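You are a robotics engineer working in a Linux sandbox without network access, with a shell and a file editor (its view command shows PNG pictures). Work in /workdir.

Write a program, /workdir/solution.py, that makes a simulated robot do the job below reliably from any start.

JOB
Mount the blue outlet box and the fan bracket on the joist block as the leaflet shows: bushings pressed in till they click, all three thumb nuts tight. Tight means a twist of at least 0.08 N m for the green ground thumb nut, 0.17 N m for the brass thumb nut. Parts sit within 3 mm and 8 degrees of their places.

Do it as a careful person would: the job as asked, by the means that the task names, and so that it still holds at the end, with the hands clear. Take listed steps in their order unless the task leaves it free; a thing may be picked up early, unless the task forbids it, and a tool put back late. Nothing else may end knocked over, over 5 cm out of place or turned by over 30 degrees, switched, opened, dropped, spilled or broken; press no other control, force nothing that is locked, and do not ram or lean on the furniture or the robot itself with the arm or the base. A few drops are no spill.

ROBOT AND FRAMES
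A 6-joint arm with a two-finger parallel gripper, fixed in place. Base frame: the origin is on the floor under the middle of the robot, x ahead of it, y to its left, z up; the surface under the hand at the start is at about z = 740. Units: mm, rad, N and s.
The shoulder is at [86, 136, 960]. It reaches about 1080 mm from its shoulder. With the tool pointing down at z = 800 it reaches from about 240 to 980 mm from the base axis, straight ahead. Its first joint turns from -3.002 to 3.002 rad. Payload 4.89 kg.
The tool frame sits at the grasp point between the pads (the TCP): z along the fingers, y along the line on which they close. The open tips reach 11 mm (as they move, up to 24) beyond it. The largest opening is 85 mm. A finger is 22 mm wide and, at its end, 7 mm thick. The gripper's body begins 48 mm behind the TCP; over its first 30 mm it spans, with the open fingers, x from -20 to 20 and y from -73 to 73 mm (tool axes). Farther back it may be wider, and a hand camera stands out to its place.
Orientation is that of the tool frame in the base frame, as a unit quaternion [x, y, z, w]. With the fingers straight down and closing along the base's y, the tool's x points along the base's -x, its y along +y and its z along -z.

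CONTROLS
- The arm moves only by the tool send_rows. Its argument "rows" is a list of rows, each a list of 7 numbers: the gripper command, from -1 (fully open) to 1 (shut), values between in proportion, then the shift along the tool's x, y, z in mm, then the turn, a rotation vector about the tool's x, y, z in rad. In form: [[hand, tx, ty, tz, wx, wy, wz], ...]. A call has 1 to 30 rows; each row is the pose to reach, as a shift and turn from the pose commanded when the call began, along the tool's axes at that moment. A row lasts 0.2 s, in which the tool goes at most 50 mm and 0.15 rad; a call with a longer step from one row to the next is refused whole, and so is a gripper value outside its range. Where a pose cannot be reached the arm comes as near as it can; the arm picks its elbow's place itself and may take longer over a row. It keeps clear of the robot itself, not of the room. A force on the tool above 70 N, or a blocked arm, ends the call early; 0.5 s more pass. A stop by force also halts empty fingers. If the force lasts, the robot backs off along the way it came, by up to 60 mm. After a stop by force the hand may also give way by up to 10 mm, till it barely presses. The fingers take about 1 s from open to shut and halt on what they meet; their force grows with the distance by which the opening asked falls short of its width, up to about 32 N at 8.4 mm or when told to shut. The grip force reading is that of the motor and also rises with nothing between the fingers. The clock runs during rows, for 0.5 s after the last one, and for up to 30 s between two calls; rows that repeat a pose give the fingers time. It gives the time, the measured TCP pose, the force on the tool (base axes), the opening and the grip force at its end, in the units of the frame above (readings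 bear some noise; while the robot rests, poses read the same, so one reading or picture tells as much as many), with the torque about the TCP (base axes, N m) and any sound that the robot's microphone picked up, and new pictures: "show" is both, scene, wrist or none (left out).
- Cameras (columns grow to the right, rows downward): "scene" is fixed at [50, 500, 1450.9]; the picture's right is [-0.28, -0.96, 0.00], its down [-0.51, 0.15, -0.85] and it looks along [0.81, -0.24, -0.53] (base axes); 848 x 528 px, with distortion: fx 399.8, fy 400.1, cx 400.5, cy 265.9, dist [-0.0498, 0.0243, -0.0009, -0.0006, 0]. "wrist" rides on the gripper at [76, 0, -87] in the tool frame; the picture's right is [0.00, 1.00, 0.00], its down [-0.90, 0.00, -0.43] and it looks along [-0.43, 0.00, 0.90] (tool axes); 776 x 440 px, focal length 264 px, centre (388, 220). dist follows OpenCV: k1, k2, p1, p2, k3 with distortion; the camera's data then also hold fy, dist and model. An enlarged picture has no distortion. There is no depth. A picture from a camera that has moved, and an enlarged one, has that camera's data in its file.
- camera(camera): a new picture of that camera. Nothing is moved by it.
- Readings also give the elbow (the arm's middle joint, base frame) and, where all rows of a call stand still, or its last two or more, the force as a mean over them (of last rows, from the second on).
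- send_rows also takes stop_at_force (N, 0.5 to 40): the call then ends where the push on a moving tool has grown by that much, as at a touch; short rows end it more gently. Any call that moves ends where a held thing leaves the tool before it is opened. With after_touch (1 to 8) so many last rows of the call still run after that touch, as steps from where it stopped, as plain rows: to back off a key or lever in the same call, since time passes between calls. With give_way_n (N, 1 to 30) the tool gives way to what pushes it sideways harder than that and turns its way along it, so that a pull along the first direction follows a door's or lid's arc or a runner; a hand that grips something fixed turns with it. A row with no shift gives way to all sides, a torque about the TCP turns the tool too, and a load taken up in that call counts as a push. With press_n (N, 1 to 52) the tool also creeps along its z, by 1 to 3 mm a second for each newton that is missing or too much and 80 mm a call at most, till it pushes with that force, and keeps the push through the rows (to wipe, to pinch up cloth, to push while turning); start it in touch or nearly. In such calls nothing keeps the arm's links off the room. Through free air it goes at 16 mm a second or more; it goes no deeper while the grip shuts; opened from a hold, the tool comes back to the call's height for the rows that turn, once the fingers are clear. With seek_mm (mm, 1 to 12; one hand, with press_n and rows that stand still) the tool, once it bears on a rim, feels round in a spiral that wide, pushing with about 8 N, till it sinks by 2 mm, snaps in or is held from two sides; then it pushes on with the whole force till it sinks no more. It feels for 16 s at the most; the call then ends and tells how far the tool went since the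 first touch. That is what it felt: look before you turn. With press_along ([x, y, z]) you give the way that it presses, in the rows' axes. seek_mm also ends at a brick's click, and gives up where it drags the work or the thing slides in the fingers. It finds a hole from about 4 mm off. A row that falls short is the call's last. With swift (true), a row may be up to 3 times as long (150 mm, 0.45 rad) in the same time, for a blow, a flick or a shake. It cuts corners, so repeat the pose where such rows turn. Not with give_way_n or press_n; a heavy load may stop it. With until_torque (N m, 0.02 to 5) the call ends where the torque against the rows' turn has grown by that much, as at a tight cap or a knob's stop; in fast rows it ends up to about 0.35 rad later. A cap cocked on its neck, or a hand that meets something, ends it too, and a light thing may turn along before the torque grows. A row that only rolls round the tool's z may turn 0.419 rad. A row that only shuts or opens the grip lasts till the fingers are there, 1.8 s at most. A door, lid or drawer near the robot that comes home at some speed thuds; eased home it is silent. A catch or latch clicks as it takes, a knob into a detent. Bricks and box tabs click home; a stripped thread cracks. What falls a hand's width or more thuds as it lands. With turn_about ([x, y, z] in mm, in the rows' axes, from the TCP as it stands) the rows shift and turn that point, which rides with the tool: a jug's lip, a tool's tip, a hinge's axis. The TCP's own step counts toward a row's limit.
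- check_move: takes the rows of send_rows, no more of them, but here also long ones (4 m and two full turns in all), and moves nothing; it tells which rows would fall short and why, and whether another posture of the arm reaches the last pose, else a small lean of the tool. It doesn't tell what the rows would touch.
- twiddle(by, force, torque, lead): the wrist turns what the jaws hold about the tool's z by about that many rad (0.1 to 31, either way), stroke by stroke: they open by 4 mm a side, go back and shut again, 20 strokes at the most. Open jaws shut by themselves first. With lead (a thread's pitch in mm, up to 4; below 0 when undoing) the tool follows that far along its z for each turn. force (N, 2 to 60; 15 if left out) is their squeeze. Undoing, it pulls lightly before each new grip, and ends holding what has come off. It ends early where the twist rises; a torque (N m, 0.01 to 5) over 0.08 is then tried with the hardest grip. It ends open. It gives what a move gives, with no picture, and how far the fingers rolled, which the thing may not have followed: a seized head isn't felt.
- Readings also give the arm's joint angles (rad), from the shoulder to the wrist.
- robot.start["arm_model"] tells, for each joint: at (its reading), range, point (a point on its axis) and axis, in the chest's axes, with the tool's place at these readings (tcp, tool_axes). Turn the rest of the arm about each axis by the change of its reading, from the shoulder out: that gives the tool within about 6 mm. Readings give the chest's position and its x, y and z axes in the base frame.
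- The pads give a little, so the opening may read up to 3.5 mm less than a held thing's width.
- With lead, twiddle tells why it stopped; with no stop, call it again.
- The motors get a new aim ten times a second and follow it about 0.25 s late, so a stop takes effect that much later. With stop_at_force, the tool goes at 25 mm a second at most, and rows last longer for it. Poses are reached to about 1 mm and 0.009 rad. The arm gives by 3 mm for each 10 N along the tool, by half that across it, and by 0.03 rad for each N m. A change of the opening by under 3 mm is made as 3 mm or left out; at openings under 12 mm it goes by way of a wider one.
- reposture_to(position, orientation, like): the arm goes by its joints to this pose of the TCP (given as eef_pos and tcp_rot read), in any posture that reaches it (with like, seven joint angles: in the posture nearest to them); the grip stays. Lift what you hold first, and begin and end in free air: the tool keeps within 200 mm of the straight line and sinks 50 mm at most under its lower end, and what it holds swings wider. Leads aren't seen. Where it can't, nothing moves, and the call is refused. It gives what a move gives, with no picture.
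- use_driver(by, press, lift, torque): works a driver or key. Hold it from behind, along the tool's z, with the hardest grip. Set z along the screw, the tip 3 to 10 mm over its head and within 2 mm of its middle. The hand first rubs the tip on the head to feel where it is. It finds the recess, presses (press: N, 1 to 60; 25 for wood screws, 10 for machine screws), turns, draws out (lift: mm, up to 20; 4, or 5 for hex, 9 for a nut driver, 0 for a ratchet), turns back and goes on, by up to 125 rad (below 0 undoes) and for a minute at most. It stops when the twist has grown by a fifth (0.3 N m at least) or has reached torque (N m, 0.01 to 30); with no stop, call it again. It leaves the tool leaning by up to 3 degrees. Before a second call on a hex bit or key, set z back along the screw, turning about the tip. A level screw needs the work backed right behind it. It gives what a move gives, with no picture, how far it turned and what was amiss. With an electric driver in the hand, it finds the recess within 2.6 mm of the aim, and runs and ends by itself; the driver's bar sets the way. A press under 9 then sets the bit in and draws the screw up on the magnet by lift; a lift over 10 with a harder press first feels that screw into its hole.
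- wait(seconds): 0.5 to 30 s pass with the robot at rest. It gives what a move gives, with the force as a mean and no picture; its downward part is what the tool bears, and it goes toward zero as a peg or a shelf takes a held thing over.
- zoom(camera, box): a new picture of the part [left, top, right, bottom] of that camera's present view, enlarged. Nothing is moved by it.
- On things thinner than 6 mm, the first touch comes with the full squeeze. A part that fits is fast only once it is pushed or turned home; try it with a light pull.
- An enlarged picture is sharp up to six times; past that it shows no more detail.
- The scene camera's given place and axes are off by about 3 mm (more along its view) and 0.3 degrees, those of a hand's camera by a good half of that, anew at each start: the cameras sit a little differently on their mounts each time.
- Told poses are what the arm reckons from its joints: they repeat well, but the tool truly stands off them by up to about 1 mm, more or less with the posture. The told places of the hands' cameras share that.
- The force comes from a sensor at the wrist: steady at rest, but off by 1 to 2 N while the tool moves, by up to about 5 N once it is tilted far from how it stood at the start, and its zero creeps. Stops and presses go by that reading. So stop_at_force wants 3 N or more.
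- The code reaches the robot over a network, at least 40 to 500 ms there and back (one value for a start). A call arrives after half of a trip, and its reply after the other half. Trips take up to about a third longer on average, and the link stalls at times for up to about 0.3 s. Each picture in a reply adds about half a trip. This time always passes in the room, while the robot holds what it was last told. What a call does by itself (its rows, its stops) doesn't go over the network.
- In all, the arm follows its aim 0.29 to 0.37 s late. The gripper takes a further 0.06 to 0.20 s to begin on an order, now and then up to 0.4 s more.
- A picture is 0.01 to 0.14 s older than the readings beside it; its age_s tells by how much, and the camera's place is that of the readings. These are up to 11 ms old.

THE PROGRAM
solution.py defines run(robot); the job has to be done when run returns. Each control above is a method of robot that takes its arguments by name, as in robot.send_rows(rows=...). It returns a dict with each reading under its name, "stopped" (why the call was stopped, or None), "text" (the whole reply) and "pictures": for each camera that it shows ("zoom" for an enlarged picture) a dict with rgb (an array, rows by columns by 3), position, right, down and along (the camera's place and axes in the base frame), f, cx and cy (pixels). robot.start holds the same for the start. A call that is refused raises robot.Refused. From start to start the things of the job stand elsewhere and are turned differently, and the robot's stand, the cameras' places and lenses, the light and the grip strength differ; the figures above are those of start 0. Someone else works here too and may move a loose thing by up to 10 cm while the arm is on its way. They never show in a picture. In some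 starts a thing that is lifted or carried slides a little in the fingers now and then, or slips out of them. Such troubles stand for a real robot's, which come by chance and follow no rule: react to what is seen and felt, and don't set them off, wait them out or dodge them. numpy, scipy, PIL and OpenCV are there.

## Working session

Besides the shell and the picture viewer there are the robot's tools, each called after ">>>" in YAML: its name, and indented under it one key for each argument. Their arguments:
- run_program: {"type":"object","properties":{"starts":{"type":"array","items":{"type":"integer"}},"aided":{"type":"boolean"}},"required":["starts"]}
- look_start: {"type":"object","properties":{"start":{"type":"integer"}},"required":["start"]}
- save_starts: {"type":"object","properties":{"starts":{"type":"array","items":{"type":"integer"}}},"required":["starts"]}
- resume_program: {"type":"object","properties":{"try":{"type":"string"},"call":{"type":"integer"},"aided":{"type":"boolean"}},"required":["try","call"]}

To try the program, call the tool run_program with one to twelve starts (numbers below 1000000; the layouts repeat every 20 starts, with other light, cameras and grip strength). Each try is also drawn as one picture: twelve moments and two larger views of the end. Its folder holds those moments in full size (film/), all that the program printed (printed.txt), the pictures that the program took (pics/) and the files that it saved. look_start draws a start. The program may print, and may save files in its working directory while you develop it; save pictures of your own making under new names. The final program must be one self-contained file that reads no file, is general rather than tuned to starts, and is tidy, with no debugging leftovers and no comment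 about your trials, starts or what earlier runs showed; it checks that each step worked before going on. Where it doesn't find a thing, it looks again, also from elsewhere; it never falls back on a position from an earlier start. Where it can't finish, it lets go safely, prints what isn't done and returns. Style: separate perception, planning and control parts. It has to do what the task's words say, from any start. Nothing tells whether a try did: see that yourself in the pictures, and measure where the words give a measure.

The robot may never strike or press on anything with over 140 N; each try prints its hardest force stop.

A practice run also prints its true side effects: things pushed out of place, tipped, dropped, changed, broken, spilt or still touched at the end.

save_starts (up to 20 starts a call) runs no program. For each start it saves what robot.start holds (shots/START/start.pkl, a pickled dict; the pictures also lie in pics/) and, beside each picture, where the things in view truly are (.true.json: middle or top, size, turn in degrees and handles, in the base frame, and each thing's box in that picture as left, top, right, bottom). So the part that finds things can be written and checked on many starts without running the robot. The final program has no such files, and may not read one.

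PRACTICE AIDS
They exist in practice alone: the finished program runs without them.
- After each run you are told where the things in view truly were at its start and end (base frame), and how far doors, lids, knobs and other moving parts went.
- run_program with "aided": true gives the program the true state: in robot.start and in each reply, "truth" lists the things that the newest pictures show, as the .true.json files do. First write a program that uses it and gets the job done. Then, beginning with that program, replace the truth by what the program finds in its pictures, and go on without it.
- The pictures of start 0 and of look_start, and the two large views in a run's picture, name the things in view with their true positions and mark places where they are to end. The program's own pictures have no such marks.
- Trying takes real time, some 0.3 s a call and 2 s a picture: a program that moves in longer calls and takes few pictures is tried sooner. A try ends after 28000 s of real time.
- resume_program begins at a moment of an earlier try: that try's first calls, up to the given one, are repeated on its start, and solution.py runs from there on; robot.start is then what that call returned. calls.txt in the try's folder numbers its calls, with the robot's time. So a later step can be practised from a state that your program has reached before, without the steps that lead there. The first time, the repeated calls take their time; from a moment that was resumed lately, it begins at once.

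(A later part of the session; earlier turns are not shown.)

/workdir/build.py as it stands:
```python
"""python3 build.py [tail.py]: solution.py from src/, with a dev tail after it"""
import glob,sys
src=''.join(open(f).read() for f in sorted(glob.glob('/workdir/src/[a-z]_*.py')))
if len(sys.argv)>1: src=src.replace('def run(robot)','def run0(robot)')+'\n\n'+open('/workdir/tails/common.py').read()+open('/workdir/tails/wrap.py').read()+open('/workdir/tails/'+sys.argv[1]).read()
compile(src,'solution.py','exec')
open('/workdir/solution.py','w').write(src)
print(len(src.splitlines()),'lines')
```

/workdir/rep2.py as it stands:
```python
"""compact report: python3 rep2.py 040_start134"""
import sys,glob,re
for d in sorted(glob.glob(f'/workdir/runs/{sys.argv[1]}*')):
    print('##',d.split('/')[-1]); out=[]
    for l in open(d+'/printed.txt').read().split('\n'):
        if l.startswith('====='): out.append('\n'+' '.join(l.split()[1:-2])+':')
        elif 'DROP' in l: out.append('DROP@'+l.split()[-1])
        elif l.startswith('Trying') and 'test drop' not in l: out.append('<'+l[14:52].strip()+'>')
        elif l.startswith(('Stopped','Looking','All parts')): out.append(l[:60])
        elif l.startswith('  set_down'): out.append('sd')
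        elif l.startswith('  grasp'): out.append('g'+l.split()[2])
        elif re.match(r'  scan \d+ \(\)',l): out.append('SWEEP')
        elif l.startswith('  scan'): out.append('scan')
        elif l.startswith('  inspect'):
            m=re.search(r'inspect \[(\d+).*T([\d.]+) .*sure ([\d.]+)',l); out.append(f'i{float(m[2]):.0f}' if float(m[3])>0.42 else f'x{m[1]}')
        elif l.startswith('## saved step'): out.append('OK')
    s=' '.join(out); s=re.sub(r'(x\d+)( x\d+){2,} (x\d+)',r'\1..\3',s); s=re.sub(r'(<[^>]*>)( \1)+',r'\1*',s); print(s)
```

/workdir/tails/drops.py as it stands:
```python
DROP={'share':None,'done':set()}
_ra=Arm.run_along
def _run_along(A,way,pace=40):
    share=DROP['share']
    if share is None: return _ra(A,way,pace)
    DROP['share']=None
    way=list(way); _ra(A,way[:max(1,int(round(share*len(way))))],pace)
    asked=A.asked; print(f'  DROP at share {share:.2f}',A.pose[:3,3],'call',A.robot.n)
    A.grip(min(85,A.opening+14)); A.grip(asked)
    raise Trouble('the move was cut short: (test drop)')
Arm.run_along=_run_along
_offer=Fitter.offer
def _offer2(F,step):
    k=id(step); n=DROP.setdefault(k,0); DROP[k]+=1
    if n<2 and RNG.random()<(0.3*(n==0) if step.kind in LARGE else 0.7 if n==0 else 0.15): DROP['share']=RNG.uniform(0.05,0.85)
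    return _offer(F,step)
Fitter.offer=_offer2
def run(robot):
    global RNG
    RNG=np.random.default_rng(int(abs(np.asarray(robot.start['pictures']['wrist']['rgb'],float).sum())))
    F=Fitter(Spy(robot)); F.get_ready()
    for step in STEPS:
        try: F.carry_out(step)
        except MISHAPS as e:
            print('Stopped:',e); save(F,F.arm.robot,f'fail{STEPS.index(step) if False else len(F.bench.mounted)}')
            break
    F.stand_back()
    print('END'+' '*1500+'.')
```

```bash
cd /workdir; sed -n 222,275p runs/046_start203/calls.txt | tr '\n' ';'; echo; ls runs/046_start203/pics | grep png | awk -F_ '$1>=250 && $1<=305' | tr '\n' ' '; echo; for n in 278 282 286 292 297; do cat runs/046_start203/pics/${n}_zoom.json; echo; done; cat > solution.py <<'E'
def run(robot):
    print(robot.start['text'][:1400])
E
```

```text
222 767.4 s zoom;223 772.6 s send_rows;224 772.8 s zoom;225 777.9 s send_rows;226 778.1 s zoom;227 782.5 s send_rows;228 787.9 s send_rows;229 788.1 s camera;230 788.4 s zoom;231 796.0 s send_rows;232 796.2 s zoom;233 800.8 s send_rows;234 801.0 s zoom;235 808.2 s send_rows;236 808.4 s zoom;237 812.9 s send_rows;238 813.1 s zoom;239 818.1 s send_rows;240 824.9 s send_rows;241 825.1 s zoom;242 830.3 s send_rows;243 832.8 s send_rows;244 834.9 s send_rows;245 835.0 s zoom;246 841.6 s send_rows;247 847.3 s send_rows;248 848.9 s send_rows;249 851.2 s send_rows;250 854.5 s send_rows;251 854.7 s zoom;252 859.8 s send_rows;253 860.0 s zoom;254 863.3 s send_rows;255 866.4 s send_rows;256 866.6 s zoom;257 871.8 s send_rows;258 873.9 s send_rows;259 875.9 s send_rows;260 876.1 s zoom;261 883.4 s send_rows;262 883.6 s zoom;263 885.9 s send_rows;264 888.1 s send_rows;265 889.4 s send_rows;266 890.6 s send_rows;267 891.9 s send_rows;268 894.8 s send_rows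;269 896.5 s send_rows;270 898.7 s send_rows;271 900.6 s send_rows;272 902.3 s send_rows;273 903.5 s send_rows;274 907.0 s send_rows;275 909.3 s send_rows;
251_zoom.png 253_zoom.png 256_zoom.png 259_zoom.png 261_zoom.png 263_zoom.png 265_zoom.png 269_wrist.png 270_zoom.png 272_zoom.png 274_zoom.png 276_zoom.png 278_zoom.png 282_zoom.png 286_zoom.png 292_zoom.png 294_zoom.png 297_zoom.png 302_zoom.png 304_zoom.png 
{"position": [594.1, 268.3, 901.8], "right": [-0.0295, -0.9995, 0.001], "down": [-0.7713, 0.0234, 0.636], "along": [-0.6358, 0.018, -0.7717], "f": 973.9, "cx": 384.3, "cy": 382.6, "age_s": 0.107}
{"position": [474.2, 267.8, 912.4], "right": [-0.0963, 0.9953, 0.0006], "down": [0.9874, 0.0953, 0.1269], "along": [0.1262, 0.0129, -0.9919], "f": 1573.2, "cx": 376.1, "cy": 109.6, "age_s": 0.104}
{"position": [462.3, 266.9, 899.4], "right": [-0.0964, 0.9953, 0.0001], "down": [0.9872, 0.0957, 0.127], "along": [0.1264, 0.0123, -0.9919], "f": 1224.6, "cx": 381.0, "cy": -63.4, "age_s": 0.097}
{"position": [569.7, 262.3, 902.1], "right": [0.1551, 0.9879, 0.0021], "down": [0.762, -0.121, 0.6362], "along": [0.6288, -0.0971, -0.7715], "f": 974.5, "cx": 378.8, "cy": 380.8, "age_s": 0.099}
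{"position": [585.1, 226.2, 900.5], "right": [-0.3035, 0.9529, -0.0019], "down": [0.8589, 0.2744, 0.4325], "along": [0.4126, 0.1296, -0.9016], "f": 1585.4, "cx": 379.0, "cy": 186.9, "age_s": 0.123}
```

>>> resume_program:
  try: "046_start203"
  call: 243

```text
start 203: the program ran to its end; ended at 833 s after 0 calls; force stops 1, the hardest at 70 N; side effects: ob bush is still touched; picture: runs/049_start203/film.png
truly, at the start (base frame, mm): blue outlet box middle [618.0, 22.0, 768.0], turned -90.0 degrees; steel spacer middle [464.0, -51.0, 767.0], turned 177.0 degrees; rubber isolator middle [534.0, -375.0, 753.0], turned -43.0 degrees; wide washer middle [578.0, -420.0, 759.0], turned -90.0 degrees; steel spacer middle [544.0, 221.0, 758.0], turned -51.0 degrees; rubber isolator middle [391.0, -362.0, 744.0], turned -149.0 degrees; wide washer middle [518.0, -420.0, 759.0], turned -90.0 degrees; ball seat bracket middle [681.0, -503.0, 774.0], turned -60.0 degrees; green ground thumb nut middle [528.0, 11.0, 756.0], turned -79.0 degrees; cable bushing middle [494.0, 199.0, 749.0], turned -100.0 degrees; brass thumb nut middle [578.0, -485.0, 756.0], turned 90.0 degrees; cable bushing middle [755.0, 228.0, 749.0], turned -64.0 degrees; brass thumb nut middle [518.0, -485.0, 756.0], turned 90.0 degrees; joist block middle [548.0, -190.0, 803.0], turned -90.0 degrees; grey kit board middle [573.0, -190.0, 751.0], turned -90.0 degrees; outlet box leaflet middle [865.0, -219.0, 873.0], turned -90.0 degrees
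truly, at the end (base frame, mm): blue outlet box middle [548.0, -189.0, 814.0], turned -89.0 degrees; steel spacer middle [464.0, -51.0, 767.0], turned 177.0 degrees; rubber isolator middle [534.0, -375.0, 753.0], turned -43.0 degrees; wide washer middle [578.0, -420.0, 759.0], turned -90.0 degrees; steel spacer middle [544.0, 221.0, 758.0], turned -51.0 degrees; rubber isolator middle [391.0, -362.0, 744.0], turned -149.0 degrees; wide washer middle [518.0, -420.0, 759.0], turned -90.0 degrees; ball seat bracket middle [681.0, -503.0, 774.0], turned -60.0 degrees; green ground thumb nut middle [548.0, -189.0, 810.0], turned -114.0 degrees; cable bushing middle [506.0, 272.0, 749.0], turned -101.0 degrees; brass thumb nut middle [578.0, -485.0, 756.0], turned 90.0 degrees; cable bushing middle [576.0, -160.0, 801.0], turned 142.0 degrees; brass thumb nut middle [518.0, -485.0, 756.0], turned 90.0 degrees; teal t-shirt middle [430.0, 480.0, 762.0], its own corners (two of the hem, then the upper outer ends) [[379.0, 457.0, 743.0], [434.0, 486.0, 742.0], [462.0, 418.0, 741.0], [386.0, 595.0, 741.0]], the middle of its top edge [475.0, 515.0, 742.0], 22% lying open
time_s: 832.8
eef_pos: [506.2, 271.5, 768.3]
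tcp_rot: [-0.047, 0.986, -0.008, -0.158]
force: [0.6, 0.3, -0.4]
mean force: [0.73, 0.72, -0.48]
torque: [-0.01, 0.14, 0.01]
opening: 27.5
finger_force: 40.0
joint angles: [0.262, 0.546, 0.0, 1.871, 2.105, 1.518, 0.159]
elbow: [271.9, 64.2, 1323.0]
joints allow a turn about the tool's z of: [2.793, -3.142]
chest position: [0.1, -0.1, 960.2]
chest axes: [[1.0, 0.0, 0.0], [0.0, 1.0, 0.0], [0.0, 0.0, 1.0]]
stops so far: 1, the hardest at 70 N
```

>>> resume_program:
  try: "046_start203"
  call: 242

```text
start 203: the program ran to its end; ended at 830 s after 0 calls; force stops 1, the hardest at 70 N; side effects: none; picture: runs/050_start203/film.png
truly, at the start (base frame, mm): blue outlet box middle [618.0, 22.0, 768.0], turned -90.0 degrees; steel spacer middle [464.0, -51.0, 767.0], turned 177.0 degrees; rubber isolator middle [534.0, -375.0, 753.0], turned -43.0 degrees; wide washer middle [578.0, -420.0, 759.0], turned -90.0 degrees; steel spacer middle [544.0, 221.0, 758.0], turned -51.0 degrees; rubber isolator middle [391.0, -362.0, 744.0], turned -149.0 degrees; wide washer middle [518.0, -420.0, 759.0], turned -90.0 degrees; ball seat bracket middle [681.0, -503.0, 774.0], turned -60.0 degrees; green ground thumb nut middle [528.0, 11.0, 756.0], turned -79.0 degrees; cable bushing middle [494.0, 199.0, 749.0], turned -100.0 degrees; brass thumb nut middle [578.0, -485.0, 756.0], turned 90.0 degrees; cable bushing middle [755.0, 228.0, 749.0], turned -64.0 degrees; brass thumb nut middle [518.0, -485.0, 756.0], turned 90.0 degrees; joist block middle [548.0, -190.0, 803.0], turned -90.0 degrees; grey kit board middle [573.0, -190.0, 751.0], turned -90.0 degrees; outlet box leaflet middle [865.0, -219.0, 873.0], turned -90.0 degrees
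truly, at the end (base frame, mm): blue outlet box middle [548.0, -189.0, 814.0], turned -89.0 degrees; steel spacer middle [464.0, -51.0, 767.0], turned 177.0 degrees; rubber isolator middle [534.0, -375.0, 753.0], turned -43.0 degrees; wide washer middle [578.0, -420.0, 759.0], turned -90.0 degrees; steel spacer middle [544.0, 221.0, 758.0], turned -51.0 degrees; rubber isolator middle [391.0, -362.0, 744.0], turned -149.0 degrees; wide washer middle [518.0, -420.0, 759.0], turned -90.0 degrees; ball seat bracket middle [681.0, -503.0, 774.0], turned -60.0 degrees; green ground thumb nut middle [548.0, -189.0, 810.0], turned -114.0 degrees; cable bushing middle [506.0, 272.0, 749.0], turned -102.0 degrees; brass thumb nut middle [578.0, -485.0, 756.0], turned 90.0 degrees; cable bushing middle [576.0, -160.0, 801.0], turned 142.0 degrees; brass thumb nut middle [518.0, -485.0, 756.0], turned 90.0 degrees; teal t-shirt middle [430.0, 480.0, 762.0], its own corners (two of the hem, then the upper outer ends) [[379.0, 457.0, 743.0], [434.0, 486.0, 742.0], [462.0, 418.0, 741.0], [386.0, 595.0, 741.0]], the middle of its top edge [475.0, 515.0, 742.0], 22% lying open
time_s: 830.3
eef_pos: [506.2, 271.5, 768.2]
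tcp_rot: [-0.047, 0.986, -0.008, -0.158]
force: [0.7, 1.5, -0.5]
torque: [-0.18, 0.11, 0.07]
opening: 40.0
finger_force: 0.1
joint angles: [0.262, 0.546, 0.0, 1.871, 2.105, 1.518, 0.159]
elbow: [272.0, 63.9, 1323.0]
joints allow a turn about the tool's z of: [2.793, -3.142]
chest position: [0.1, -0.1, 960.2]
chest axes: [[1.0, 0.0, 0.0], [0.0, 1.0, 0.0], [0.0, 0.0, 1.0]]
stops so far: 1, the hardest at 70 N
```

```bash
cd /workdir; sed -n 95,212p runs/046_start203/calls.txt | awk '{printf "%s:%.1f%s ", $1, $2-p, ($4=="send_rows"?"":"("substr($4,1,2)")"); p=$2}'; echo; echo; sed -n 95,215p runs/048_start203/calls.txt | awk '{printf "%s:%.1f%s ", $1, $2-p, ($4=="send_rows"?"":"("substr($4,1,2)")"); p=$2}'
```

```text
95:317.8(zo) 96:4.2 97:0.2(zo) 98:8.5 99:0.2(zo) 100:3.8 101:0.2(zo) 102:3.7 103:0.2(zo) 104:6.2 105:0.2(zo) 106:9.2 107:2.9 108:0.2(zo) 109:5.3 110:2.1 111:2.0 112:0.2(zo) 113:6.7 114:0.1(zo) 115:3.7 116:2.3 117:1.2 118:1.3 119:6.9 120:4.4 121:1.5 122:2.3 123:3.8 124:0.2(zo) 125:3.9 126:0.2(zo) 127:7.0 128:0.3(zo) 129:3.9 130:0.1(zo) 131:4.6 132:0.2(zo) 133:4.6 134:0.2(zo) 135:4.4 136:2.5 137:0.2(zo) 138:5.2 139:2.1 140:2.0 141:0.2(zo) 142:4.8 143:0.2(zo) 144:2.4 145:2.0 146:1.3 147:1.3 148:2.2 149:39.6(tw) 150:1.9 151:2.3 152:1.7 153:3.5 154:3.4 155:1.5 156:1.3 157:54.3(tw) 158:1.4 159:1.3 160:58.6(tw) 161:1.5 162:2.2 163:1.3 164:2.2 165:0.2(zo) 166:3.9 167:0.1(zo) 168:4.9 169:0.2(zo) 170:3.9 171:0.2(zo) 172:5.6 173:0.2(zo) 174:4.8 175:0.2(zo) 176:4.0 177:2.9 178:0.2(zo) 179:1.5 180:1.2 181:1.3 182:5.0 183:2.1 184:2.1 185:0.1(zo) 186:7.7 187:0.2(zo) 188:2.3 189:2.2 190:1.3 191:2.9 192:1.7 193:2.2 194:2.1 195:1.7 196:1.4 197:3.5 198:2.4 199:1.7 200:1.7 201:1.6 202:2.7 203:3.9 204:0.2(zo) 205:3.9 206:0.2(zo) 207:5.1 208:0.2(zo) 209:3.9 210:0.2(zo) 211:5.4 212:0.2(zo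) 

95:354.7(zo) 96:4.4 97:0.2(zo) 98:8.8 99:0.2(zo) 100:3.9 101:0.2(zo) 102:4.1 103:0.2(zo) 104:6.8 105:0.2(zo) 106:10.2 107:3.0 108:0.2(zo) 109:1.6 110:1.2 111:1.3 112:4.9 113:2.0 114:2.1 115:0.2(zo) 116:7.4 117:0.2(zo) 118:5.3 119:2.1 120:1.3 121:6.9 122:4.3 123:1.5 124:2.3 125:3.8 126:0.2(zo) 127:3.9 128:0.2(zo) 129:7.8 130:0.2(zo) 131:3.9 132:0.2(zo) 133:5.0 134:0.2(zo) 135:5.0 136:0.2(zo) 137:5.2 138:2.6 139:0.2(zo) 140:1.4 141:1.3 142:5.1 143:2.0 144:2.1 145:0.2(zo) 146:5.0 147:0.2(zo) 148:2.3 149:2.1 150:1.3 151:1.2 152:1.3 153:2.6 154:43.3(tw) 155:1.5 156:2.3 157:1.2 158:1.5 159:5.8 160:3.4 161:1.5 162:54.7(tw) 163:1.5 164:1.2 165:1.3 166:57.0(tw) 167:1.5 168:2.3 169:1.2 170:2.4 171:0.2(zo) 172:4.0 173:0.2(zo) 174:5.6 175:0.1(zo) 176:4.0 177:0.1(zo) 178:6.5 179:0.2(zo) 180:5.4 181:0.2(zo) 182:5.5 183:3.2 184:0.2(zo) 185:1.5 186:1.2 187:1.3 188:4.9 189:2.1 190:2.0 191:0.2(zo) 192:7.4 193:0.2(zo) 194:3.0 195:2.3 196:3.0 197:1.7 198:2.3 199:1.9 200:1.7 201:3.4 202:2.1 203:1.7 204:1.7 205:1.6 206:1.9 207:2.3 208:4.6 209:0.2(zo) 210:3.9 211:0.2(zo) 212:5.5 213:0.3(zo) 214:3.9 215:0.2(zo) 
```

>>> resume_program:
  try: "046_start203"
  call: 162

```text
start 203: the program ran to its end; ended at 632 s after 0 calls; force stops 1, the hardest at 70 N; side effects: none; picture: runs/051_start203/film.png
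truly, at the start (base frame, mm): blue outlet box middle [618.0, 22.0, 768.0], turned -90.0 degrees; steel spacer middle [464.0, -51.0, 767.0], turned 177.0 degrees; rubber isolator middle [534.0, -375.0, 753.0], turned -43.0 degrees; wide washer middle [578.0, -420.0, 759.0], turned -90.0 degrees; steel spacer middle [544.0, 221.0, 758.0], turned -51.0 degrees; rubber isolator middle [391.0, -362.0, 744.0], turned -149.0 degrees; wide washer middle [518.0, -420.0, 759.0], turned -90.0 degrees; ball seat bracket middle [681.0, -503.0, 774.0], turned -60.0 degrees; green ground thumb nut middle [528.0, 11.0, 756.0], turned -79.0 degrees; cable bushing middle [494.0, 199.0, 749.0], turned -100.0 degrees; brass thumb nut middle [578.0, -485.0, 756.0], turned 90.0 degrees; cable bushing middle [755.0, 228.0, 749.0], turned -64.0 degrees; brass thumb nut middle [518.0, -485.0, 756.0], turned 90.0 degrees; joist block middle [548.0, -190.0, 803.0], turned -90.0 degrees; grey kit board middle [573.0, -190.0, 751.0], turned -90.0 degrees; outlet box leaflet middle [865.0, -219.0, 873.0], turned -90.0 degrees
truly, at the end (base frame, mm): blue outlet box middle [548.0, -190.0, 814.0], turned -88.0 degrees; steel spacer middle [464.0, -51.0, 767.0], turned 177.0 degrees; rubber isolator middle [534.0, -375.0, 753.0], turned -43.0 degrees; wide washer middle [578.0, -420.0, 759.0], turned -90.0 degrees; rubber isolator middle [391.0, -362.0, 744.0], turned -149.0 degrees; wide washer middle [518.0, -420.0, 759.0], turned -90.0 degrees; ball seat bracket middle [681.0, -503.0, 774.0], turned -60.0 degrees; green ground thumb nut middle [548.0, -190.0, 810.0], turned -113.0 degrees; brass thumb nut middle [578.0, -485.0, 756.0], turned 90.0 degrees; brass thumb nut middle [518.0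, -485.0, 756.0], turned 90.0 degrees; joist block middle [548.0, -190.0, 803.0], turned -90.0 degrees; grey kit board middle [573.0, -190.0, 751.0], turned -90.0 degrees; outlet box leaflet middle [865.0, -219.0, 873.0], turned -90.0 degrees
time_s: 631.8
eef_pos: [548.2, -189.9, 868.1]
tcp_rot: [0.496, 0.868, -0.003, -0.012]
force: [-1.1, 0.1, -0.5]
torque: [-0.01, -0.15, -0.03]
opening: 28.4
finger_force: 0.1
joint angles: [-0.625, 0.276, 0.0, 2.007, 2.26, 1.58, 0.412]
elbow: [158.0, -62.1, 1369.0]
joints allow a turn about the tool's z of: [2.618, -3.316]
chest position: [0.1, -0.1, 960.2]
chest axes: [[1.0, 0.0, 0.0], [0.0, 1.0, 0.0], [0.0, 0.0, 1.0]]
stops so far: 1, the hardest at 70 N
```

>>> resume_program:
  try: "046_start203"
  call: 149

```text
start 203: the program ran to its end; ended at 497 s after 0 calls; force stops 1, the hardest at 70 N; side effects: ob earth is still touched; picture: runs/052_start203/film.png
truly, at the start (base frame, mm): blue outlet box middle [618.0, 22.0, 768.0], turned -90.0 degrees; steel spacer middle [464.0, -51.0, 767.0], turned 177.0 degrees; rubber isolator middle [534.0, -375.0, 753.0], turned -43.0 degrees; wide washer middle [578.0, -420.0, 759.0], turned -90.0 degrees; steel spacer middle [544.0, 221.0, 758.0], turned -51.0 degrees; rubber isolator middle [391.0, -362.0, 744.0], turned -149.0 degrees; wide washer middle [518.0, -420.0, 759.0], turned -90.0 degrees; ball seat bracket middle [681.0, -503.0, 774.0], turned -60.0 degrees; green ground thumb nut middle [528.0, 11.0, 756.0], turned -79.0 degrees; cable bushing middle [494.0, 199.0, 749.0], turned -100.0 degrees; brass thumb nut middle [578.0, -485.0, 756.0], turned 90.0 degrees; cable bushing middle [755.0, 228.0, 749.0], turned -64.0 degrees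; brass thumb nut middle [518.0, -485.0, 756.0], turned 90.0 degrees; joist block middle [548.0, -190.0, 803.0], turned -90.0 degrees; grey kit board middle [573.0, -190.0, 751.0], turned -90.0 degrees; outlet box leaflet middle [865.0, -219.0, 873.0], turned -90.0 degrees
truly, at the end (base frame, mm): blue outlet box middle [547.0, -190.0, 816.0], turned -90.0 degrees; rubber isolator middle [534.0, -375.0, 753.0], turned -43.0 degrees; wide washer middle [578.0, -420.0, 759.0], turned -90.0 degrees; rubber isolator middle [391.0, -362.0, 744.0], turned -149.0 degrees; wide washer middle [518.0, -420.0, 759.0], turned -90.0 degrees; ball seat bracket middle [681.0, -503.0, 774.0], turned -60.0 degrees; green ground thumb nut middle [547.0, -190.0, 815.0], turned -6.0 degrees; brass thumb nut middle [578.0, -485.0, 756.0], turned 90.0 degrees; brass thumb nut middle [518.0, -485.0, 756.0], turned 90.0 degrees; joist block middle [547.0, -189.0, 803.0], turned -90.0 degrees; grey kit board middle [573.0, -190.0, 751.0], turned -90.0 degrees; outlet box leaflet middle [865.0, -219.0, 873.0], turned -90.0 degrees
time_s: 496.9
eef_pos: [546.5, -189.6, 833.6]
tcp_rot: [0.621, 0.784, -0.004, 0.001]
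force: [-0.2, 0.2, -0.4]
torque: [-0.03, -0.03, 0.0]
opening: 18.7
finger_force: 40.3
joint angles: [-0.628, 0.328, 0.0, 2.061, 2.393, 1.578, 0.712]
elbow: [175.0, -75.1, 1362.0]
chest position: [0.1, -0.1, 960.2]
chest axes: [[1.0, 0.0, 0.0], [0.0, 1.0, 0.0], [0.0, 0.0, 1.0]]
stops so far: 1, the hardest at 70 N
stopped: the force on the tool passed its limit at 70 N (the readings are from after the stop); the commanded pose is now the measured one
fingers rolled: 10.332
strokes: 5
```

```bash
cd /workdir; python3 build.py drops.py
```

```text
2428 lines
```

>>> run_program:
  starts: [225,229,231]

```text
start 225: the program ran to its end; ended at 4215 s after 1282 calls; force stops 0; side effects: none; picture: runs/053_start225/film.png
truly, at the start (base frame, mm): blue outlet box middle [618.0, 22.0, 768.0], turned -90.0 degrees; steel spacer middle [583.0, 194.0, 747.0], turned -179.0 degrees; rubber isolator middle [494.0, -561.0, 750.0], turned 2.0 degrees; wide washer middle [578.0, -420.0, 759.0], turned -90.0 degrees; steel spacer middle [673.0, 244.0, 758.0], turned 132.0 degrees; rubber isolator middle [357.0, -365.0, 744.0], turned 53.0 degrees; wide washer middle [518.0, -420.0, 759.0], turned -90.0 degrees; ball seat bracket middle [651.0, -425.0, 774.0], turned -90.0 degrees; green ground thumb nut middle [360.0, 9.0, 748.0], turned 138.0 degrees; cable bushing middle [685.0, 130.0, 758.0], turned 75.0 degrees; brass thumb nut middle [578.0, -485.0, 756.0], turned 90.0 degrees; cable bushing middle [498.0, 63.0, 758.0], turned -140.0 degrees; brass thumb nut middle [518.0, -485.0, 756.0], turned 90.0 degrees; joist block middle [548.0, -190.0, 803.0], turned -90.0 degrees; grey kit board middle [573.0, -190.0, 751.0], turned -90.0 degrees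; outlet box leaflet middle [835.0, -209.0, 873.0], turned -84.0 degrees
truly, at the end (base frame, mm): blue outlet box middle [548.0, -190.0, 814.0], turned -90.0 degrees; wide washer middle [506.0, -148.0, 847.0], turned 24.0 degrees; ball seat bracket middle [548.0, -190.0, 868.0], turned -45.0 degrees; green ground thumb nut middle [548.0, -190.0, 810.0], turned 31.0 degrees; cable bushing middle [520.0, -218.0, 801.0], turned 129.0 degrees; brass thumb nut middle [590.0, -232.0, 855.0], turned 161.0 degrees; cable bushing middle [576.0, -162.0, 801.0], turned -26.0 degrees; brass thumb nut middle [566.0, -196.0, 853.0], turned -40.0 degrees; joist block middle [548.0, -190.0, 803.0], turned -90.0 degrees; grey kit board middle [573.0, -190.0, 751.0], turned -90.0 degrees; outlet box leaflet middle [835.0, -209.0, 873.0], turned -84.0 degrees
nnot get at the brass thumb nut.
  block [341, 342] [-0.05  0.27 -0.  ] T0.0 Y0.1 sup 0.86 box [-0.33 -0.06  0.07] T0.1 Y0.5
  inspect [343, 344] brass thumb nut [ 565.8 -196.4  853.9] [ 565.75 -196.34  861.37] T179.7 Y0.1 sure 0.62 hover 0.2 guesses [180, 0]
Trying again: the hand cannot get at the brass thumb nut.
  block [345, 346] [ 0.03 -0.18 -0.  ] T0.0 Y-0.1 sup 0.85 box [-0.19 -0.1  -0.09] T0.1 Y0.6
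  inspect [347, 348] brass thumb nut [ 565.7 -196.5  854.1] [ 565.69 -196.42  861.6 ] T179.6 Y-0.1 sure 0.65 hover 0.4 guesses [180, 180]
Trying again: the hand cannot get at the brass thumb nut.
  block [349, 350] [ 0.06  0.04 -0.  ] T0.0 Y0.0 sup 0.85 box [-0.27 -0.08  0.11] T0.0 Y0.5
  inspect [351, 352] brass thumb nut [ 565.6 -196.3  853.6] [ 565.51 -196.3   861.06] T179.7 Y-0.9 sure 0.60 hover -0.1 guesses [180, 180]
Trying again: the hand cannot get at the brass thumb nut.
Stopped: the brass thumb nut could not be mounted
## saved fail12 at call 1280, pics 418, t=4198.6
END                                                                                                                                                                                                                                                                                                                                                                                                                                                                                                                                                                                                                                                                                                                                                                                                                                                                                                                                                                                                                                                                                                                                                                                                                                                                                                                                                                                                                                                                                                                                                            .

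start 229: the program ran to its end; ended at 1889 s after 536 calls; force stops 0; side effects: none; picture: runs/053_start229/film.png
truly, at the start (base frame, mm): blue outlet box middle [841.0, -174.0, 768.0], turned -135.0 degrees; steel spacer middle [1013.0, -71.0, 758.0], turned -113.0 degrees; rubber isolator middle [381.0, -616.0, 744.0], turned 145.0 degrees; wide washer middle [501.0, -458.0, 759.0], turned -135.0 degrees; steel spacer middle [580.0, -164.0, 747.0], turned 48.0 degrees; rubber isolator middle [460.0, -207.0, 744.0], turned -25.0 degrees; wide washer middle [458.0, -416.0, 759.0], turned -135.0 degrees; ball seat bracket middle [326.0, -302.0, 765.0], turned -127.0 degrees; green ground thumb nut middle [856.0, -283.0, 748.0], turned -136.0 degrees; cable bushing middle [701.0, -98.0, 758.0], turned 34.0 degrees; brass thumb nut middle [455.0, -504.0, 756.0], turned 45.0 degrees; cable bushing middle [1007.0, 16.0, 749.0], turned -56.0 degrees; brass thumb nut middle [412.0, -462.0, 756.0], turned 45.0 degrees; joist block middle [642.0, -274.0, 803.0], turned -135.0 degrees; grey kit board middle [660.0, -292.0, 751.0], turned -135.0 degrees; blue plug middle [315.0, -680.0, 746.0], turned 134.0 degrees
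truly, at the end (base frame, mm): blue outlet box middle [642.0, -274.0, 814.0], turned -135.0 degrees; steel spacer middle [1013.0, -71.0, 758.0], turned -113.0 degrees; rubber isolator middle [381.0, -616.0, 744.0], turned 145.0 degrees; wide washer middle [501.0, -458.0, 759.0], turned -135.0 degrees; steel spacer middle [580.0, -164.0, 747.0], turned 48.0 degrees; rubber isolator middle [460.0, -207.0, 744.0], turned -25.0 degrees; wide washer middle [458.0, -416.0, 759.0], turned -135.0 degrees; ball seat bracket middle [326.0, -302.0, 765.0], turned -127.0 degrees; green ground thumb nut middle [642.0, -274.0, 810.0], turned -16.0 degrees; cable bushing middle [1188.0, -322.0, 754.0], turned -5.0 degrees; brass thumb nut middle [455.0, -504.0, 756.0], turned 45.0 degrees; cable bushing middle [602.0, -274.0, 801.0], turned -54.0 degrees; brass thumb nut middle [412.0, -462.0, 756.0], turned 45.0 degrees; joist block middle [642.0, -274.0, 803.0], turned -135.0 degrees; grey kit board middle [660.0, -292.0, 751.0], turned -135.0 degrees; outlet box leaflet middle [826.0, -516.0, 873.0], turned -140.0 degrees
0, 47]
  cand cable bushing [ 305. -601.  754.] T90 0.29
  inspect [110, 111] cable bushing [ 316.4 -584.4  752.5] [ 322.68 -590.89  752.16] T87.7 Y-172.0 sure 0.04 hover -1.3 guesses [90, 89]
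  cand cable bushing [ 906. -331.  754.] T90 0.26
  inspect [112, 113] cable bushing [ 906.9 -322.2  739.5] [ 901.73 -316.14  735.22] T61.6 Y-43.4 sure 0.00 hover -13.9 guesses [90, 49]
  cand cable bushing [ 304. -527.  754.] T90 0.25
  inspect [114, 115] cable bushing [ 298.3 -517.4  753.9] [ 294.32 -509.32  753.93] T90.2 Y120.5 sure 0.01 hover 0.2 guesses [47, 90]
  at block [116, 117, 118, 119]
  scan 8 () {'rows': (-220, -60, 120), 'columns': (-450, -150, 150, 450), 'aside': 0.0}
  cand cable bushing [ 944. -327.  754.] T90 0.26
  inspect [120, 121] cable bushing [ 931.1 -317.9  752.2] [ 937.97 -312.06  752.26] T90.4 Y48.5 sure 0.06 hover -1.6 guesses [90, 48]
  at block [122, 123, 124, 125]
Stopped: the cable bushing is nowhere to be seen
## saved fail3 at call 534, pics 236, t=1853.9
END                                                                                                                                                                                                                                                                                                                                                                                                                                                                                                                                                                                                                                                                                                                                                                                                                                                                                                                                                                                                                                                                                                                                                                                                                                                                                                                                                                                                                                                                                                                                                            .

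start 231: the program ran to its end; ended at 3182 s after 1106 calls; force stops 1, the hardest at 70 N; side effects: none; picture: runs/053_start231/film.png
truly, at the start (base frame, mm): blue outlet box middle [315.0, 629.0, 768.0], turned -45.0 degrees; steel spacer middle [143.0, 601.0, 767.0], turned -151.0 degrees; rubber isolator middle [470.0, 594.0, 749.0], turned 156.0 degrees; wide washer middle [600.0, 288.0, 759.0], turned -45.0 degrees; steel spacer middle [164.0, 469.0, 758.0], turned 85.0 degrees; rubber isolator middle [644.0, 169.0, 753.0], turned 25.0 degrees; wide washer middle [557.0, 246.0, 759.0], turned -45.0 degrees; ball seat bracket middle [655.0, 337.0, 774.0], turned -45.0 degrees; green ground thumb nut middle [177.0, 559.0, 756.0], turned -135.0 degrees; cable bushing middle [178.0, 684.0, 758.0], turned 65.0 degrees; brass thumb nut middle [646.0, 243.0, 756.0], turned 135.0 degrees; cable bushing middle [331.0, 797.0, 749.0], turned -112.0 degrees; brass thumb nut middle [603.0, 200.0, 756.0], turned 135.0 degrees; joist block middle [416.0, 430.0, 803.0], turned -45.0 degrees; grey kit board middle [433.0, 448.0, 751.0], turned -45.0 degrees
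truly, at the end (base frame, mm): blue outlet box middle [416.0, 431.0, 814.0], turned -44.0 degrees; wide washer middle [475.0, 431.0, 847.0], turned 157.0 degrees; wide washer middle [435.0, 381.0, 806.0], turned 153.0 degrees; ball seat bracket middle [415.0, 431.0, 868.0], turned 0.0 degrees; green ground thumb nut middle [416.0, 431.0, 810.0], turned 82.0 degrees; cable bushing middle [417.0, 391.0, 801.0], turned 72.0 degrees; brass thumb nut middle [646.0, 243.0, 756.0], turned 135.0 degrees; cable bushing middle [416.0, 470.0, 801.0], turned -89.0 degrees; brass thumb nut middle [603.0, 200.0, 756.0], turned 135.0 degrees; joist block middle [416.0, 430.0, 803.0], turned -45.0 degrees; outlet box leaflet middle [636.0, 664.0, 873.0], turned -43.0 degrees; grey kit board middle [434.0, 448.0, 751.0], turned -45.0 degrees
.] T20 0.51
  cand wide washer [589. 287. 762.] T38 0.44
  inspect [286, 287] wide washer [594.6 289.5 752.8] [594.57 288.75 752.08] T45.0 Y101.0 sure 0.00 hover -4.1 guesses [45, 27]
  cand wide washer [395. 328. 753.] T20 0.43
  inspect [288, 289] wide washer [395.9 329.5 750.1] [396.32 329.53 749.16] T25.1 Y150.9 sure 0.20 hover -3.4 guesses [21, 35]
  cand wide washer [591. 290. 766.] T53 0.43
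  inspect [290, 291] wide washer [594.7 290.  753.2] [594.58 289.36 752.45] T42.1 Y117.5 sure 0.00 hover -4.3 guesses [40, 26]
  cand wide washer [775. -39. 740.] T0 0.40
  inspect [292, 293] wide washer [770.3 -40.5 747.7] [770.44 -40.69 746.75] T11.0 Y0.6 sure 0.00 hover 5.8 guesses [0, 0]
  cand wide washer [370. 353. 752.] T19 0.37
  inspect [294, 295] wide washer [370.9 355.  747.9] [371.09 355.31 746.95] T23.0 Y-109.1 sure 0.00 hover -4.2 guesses [29, 20]
  at block [296, 297, 298, 299]
Stopped: the wide washer is nowhere to be seen
## saved fail10 at call 1104, pics 421, t=3150.6
END                                                                                                                                                                                                                                                                                                                                                                                                                                                                                                                                                                                                                                                                                                                                                                                                                                                                                                                                                                                                                                                                                                                                                                                                                                                                                                                                                                                                                                                                                                                                                            .
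```

```bash
cd /workdir && ls && diff <(cat solution.py | head -5) <(head -5 final_v1.py); wc -l solution.py final_v1.py src/*.py
```

```text
b_inspect.py
b_survey.py
bench_lib.py
build.py
corr2.pkl
dev.py
final_v1.py
geo.py
mont.py
nm.py
pics
rep.py
rep2.py
runs
sheet.py
shots
solution.py
src
src_v1
src_v2
src_v3
src_v4
start0
t1.py
t10.py
t11.py
t12.py
t13.py
t14.py
t15.py
t16.py
t17.py
t2.py
t20.py
t21.py
t22.py
t23.py
t24.py
t25.py
t26.py
t27.py
t28.py
t29.py
t3.py
t30.py
t31.py
t32.py
t33.py
t34.py
t35.py
t36.py
t4.py
t5.py
t6.py
t7.py
t8.py
t9.py
tab.py
tails
where.py
xlib.py
  2428 solution.py
  2279 final_v1.py
   229 src/a_geometry.py
   114 src/b_models.py
   244 src/c_vision.py
   470 src/d_survey.py
   198 src/e_bench.py
   341 src/f_plan.py
   125 src/g_arm.py
   541 src/i_job.py
    18 src/z_run.py
  6987 total
```

```bash
cd /workdir && python3 rep2.py 053 2>&1 | tail -80
```

```text
## 053_start225
SWEEP i0 i0 i0 i0 i0 i90 i0 i0 i0 i0 i90 i0 i0 
0 blue outlet box: i0 g0 OK 
1 green ground thumb nut: i0 g0 <the move was cut short: stopped in row> x42 scan i179 i179 g144 sd i90 g72 sd i0 g0 OK 
2 cable bushing: i0 g0 <the move was cut short: stopped in row> i0 i0 g0 OK 
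3 cable bushing: i0 g0 DROP@331 i0 i0 g0 OK 
4 steel spacer: i90 g60 sd i0 g0 DROP@420 i0 i0 g0 DROP@450 i0 i0 g0 OK 
5 steel spacer: i0 g0 OK 
6 rubber isolator: i0 g0 DROP@543 x141 x145 scan i0 i0 g0 OK 
7 rubber isolator: i90 g132 sd i90 g60 sd i0 g0 DROP@646 i0 i0 g0 OK 
8 fan bracket: x182 scan i0 i0 g0 DROP@717 i7 i7 g0 OK 
9 wide washer: i0 g0 <the move was cut short: stopped in row> x211 x215 scan x217 scan i0 i0 g20 OK 
10 wide washer: i0 g0 DROP@870 i0 i0 g20 <the move was cut short: stopped in row> i0 g20 <the move was cut short: stopped in row> i0 g20 <the move was cut short: stopped in row> i0 g20 <the move was cut short: stopped in row> i0 g20 <the move was cut short: stopped in row> i0 g20 OK 
11 brass thumb nut: i0 g0 DROP@1020 x277 x281 scan i160 i160 g144 sd i0 g0 OK 
12 brass thumb nut: i0 g0 <the move was cut short: stopped in row> x302 x306 scan i0 i0 g0 DROP@1164 x315 x319 scan i180 i180 <the hand cannot get at the brass thumb> i180 <the hand cannot get at the brass thumb> i180 <the hand cannot get at the brass thumb> i180 <the hand cannot get at the brass thumb> i180 <the hand cannot get at the brass thumb> i180 <the hand cannot get at the brass thumb> i180 <the hand cannot get at the brass thumb> Stopped: the brass thumb nut could not be mounted
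## 053_start229
SWEEP i0 i0 i0 i0 i0 i0 i0 i0 i0 i0 i89 i0 i0 
0 blue outlet box: i0 g0 OK 
1 green ground thumb nut: i0 g6 sd <the move was cut short: stopped in row> x43 scan i90 i90 g60 sd i0 g0 OK 
2 cable bushing: i0 g12 sd i0 g0 OK 
3 cable bushing: i0 g0 DROP@291 x76 x80 scan scan scan x86 x88 SWEEP x90..x100 SWEEP x106..x114 SWEEP x120 Stopped: the cable bushing is nowhere to be seen
## 053_start231
SWEEP i0 i0 i0 i0 i0 i28 i0 i0 i0 i0 i0 i0 i0 
0 blue outlet box: i0 g0 OK 
1 green ground thumb nut: i0 g0 DROP@141 i0 i0 g0 OK 
2 cable bushing: i0 g0 OK 
3 cable bushing: i0 g0 DROP@256 x70 x74 scan i180 i180 g144 sd i90 g66 sd i0 g0 OK 
4 steel spacer: i0 g0 DROP@366 i0 i0 g36 sd i0 g0 DROP@414 i0 i0 g0 OK 
5 steel spacer: i0 g0 OK 
6 rubber isolator: i0 g0 DROP@505 i0 i0 g0 OK 
7 rubber isolator: i28 g30 sd i0 g0 OK 
8 fan bracket: i0 g0 DROP@615 i0 i0 g0 OK 
9 wide washer: i0 g0 DROP@674 i0 i0 g20 <the move was cut short: stopped in row> i0 g20 <the move was cut short: stopped in row> i0 g20 <the wide washer is not in the fingers.> i0 g20 OK 
10 wide washer: i0 g0 DROP@793 x216 x220 scan x222..x232 scan x238..x244 scan x246 x248 x250 SWEEP x252..x262 SWEEP x268..x278 SWEEP x284..x294 Stopped: the wide washer is nowhere to be seen
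```

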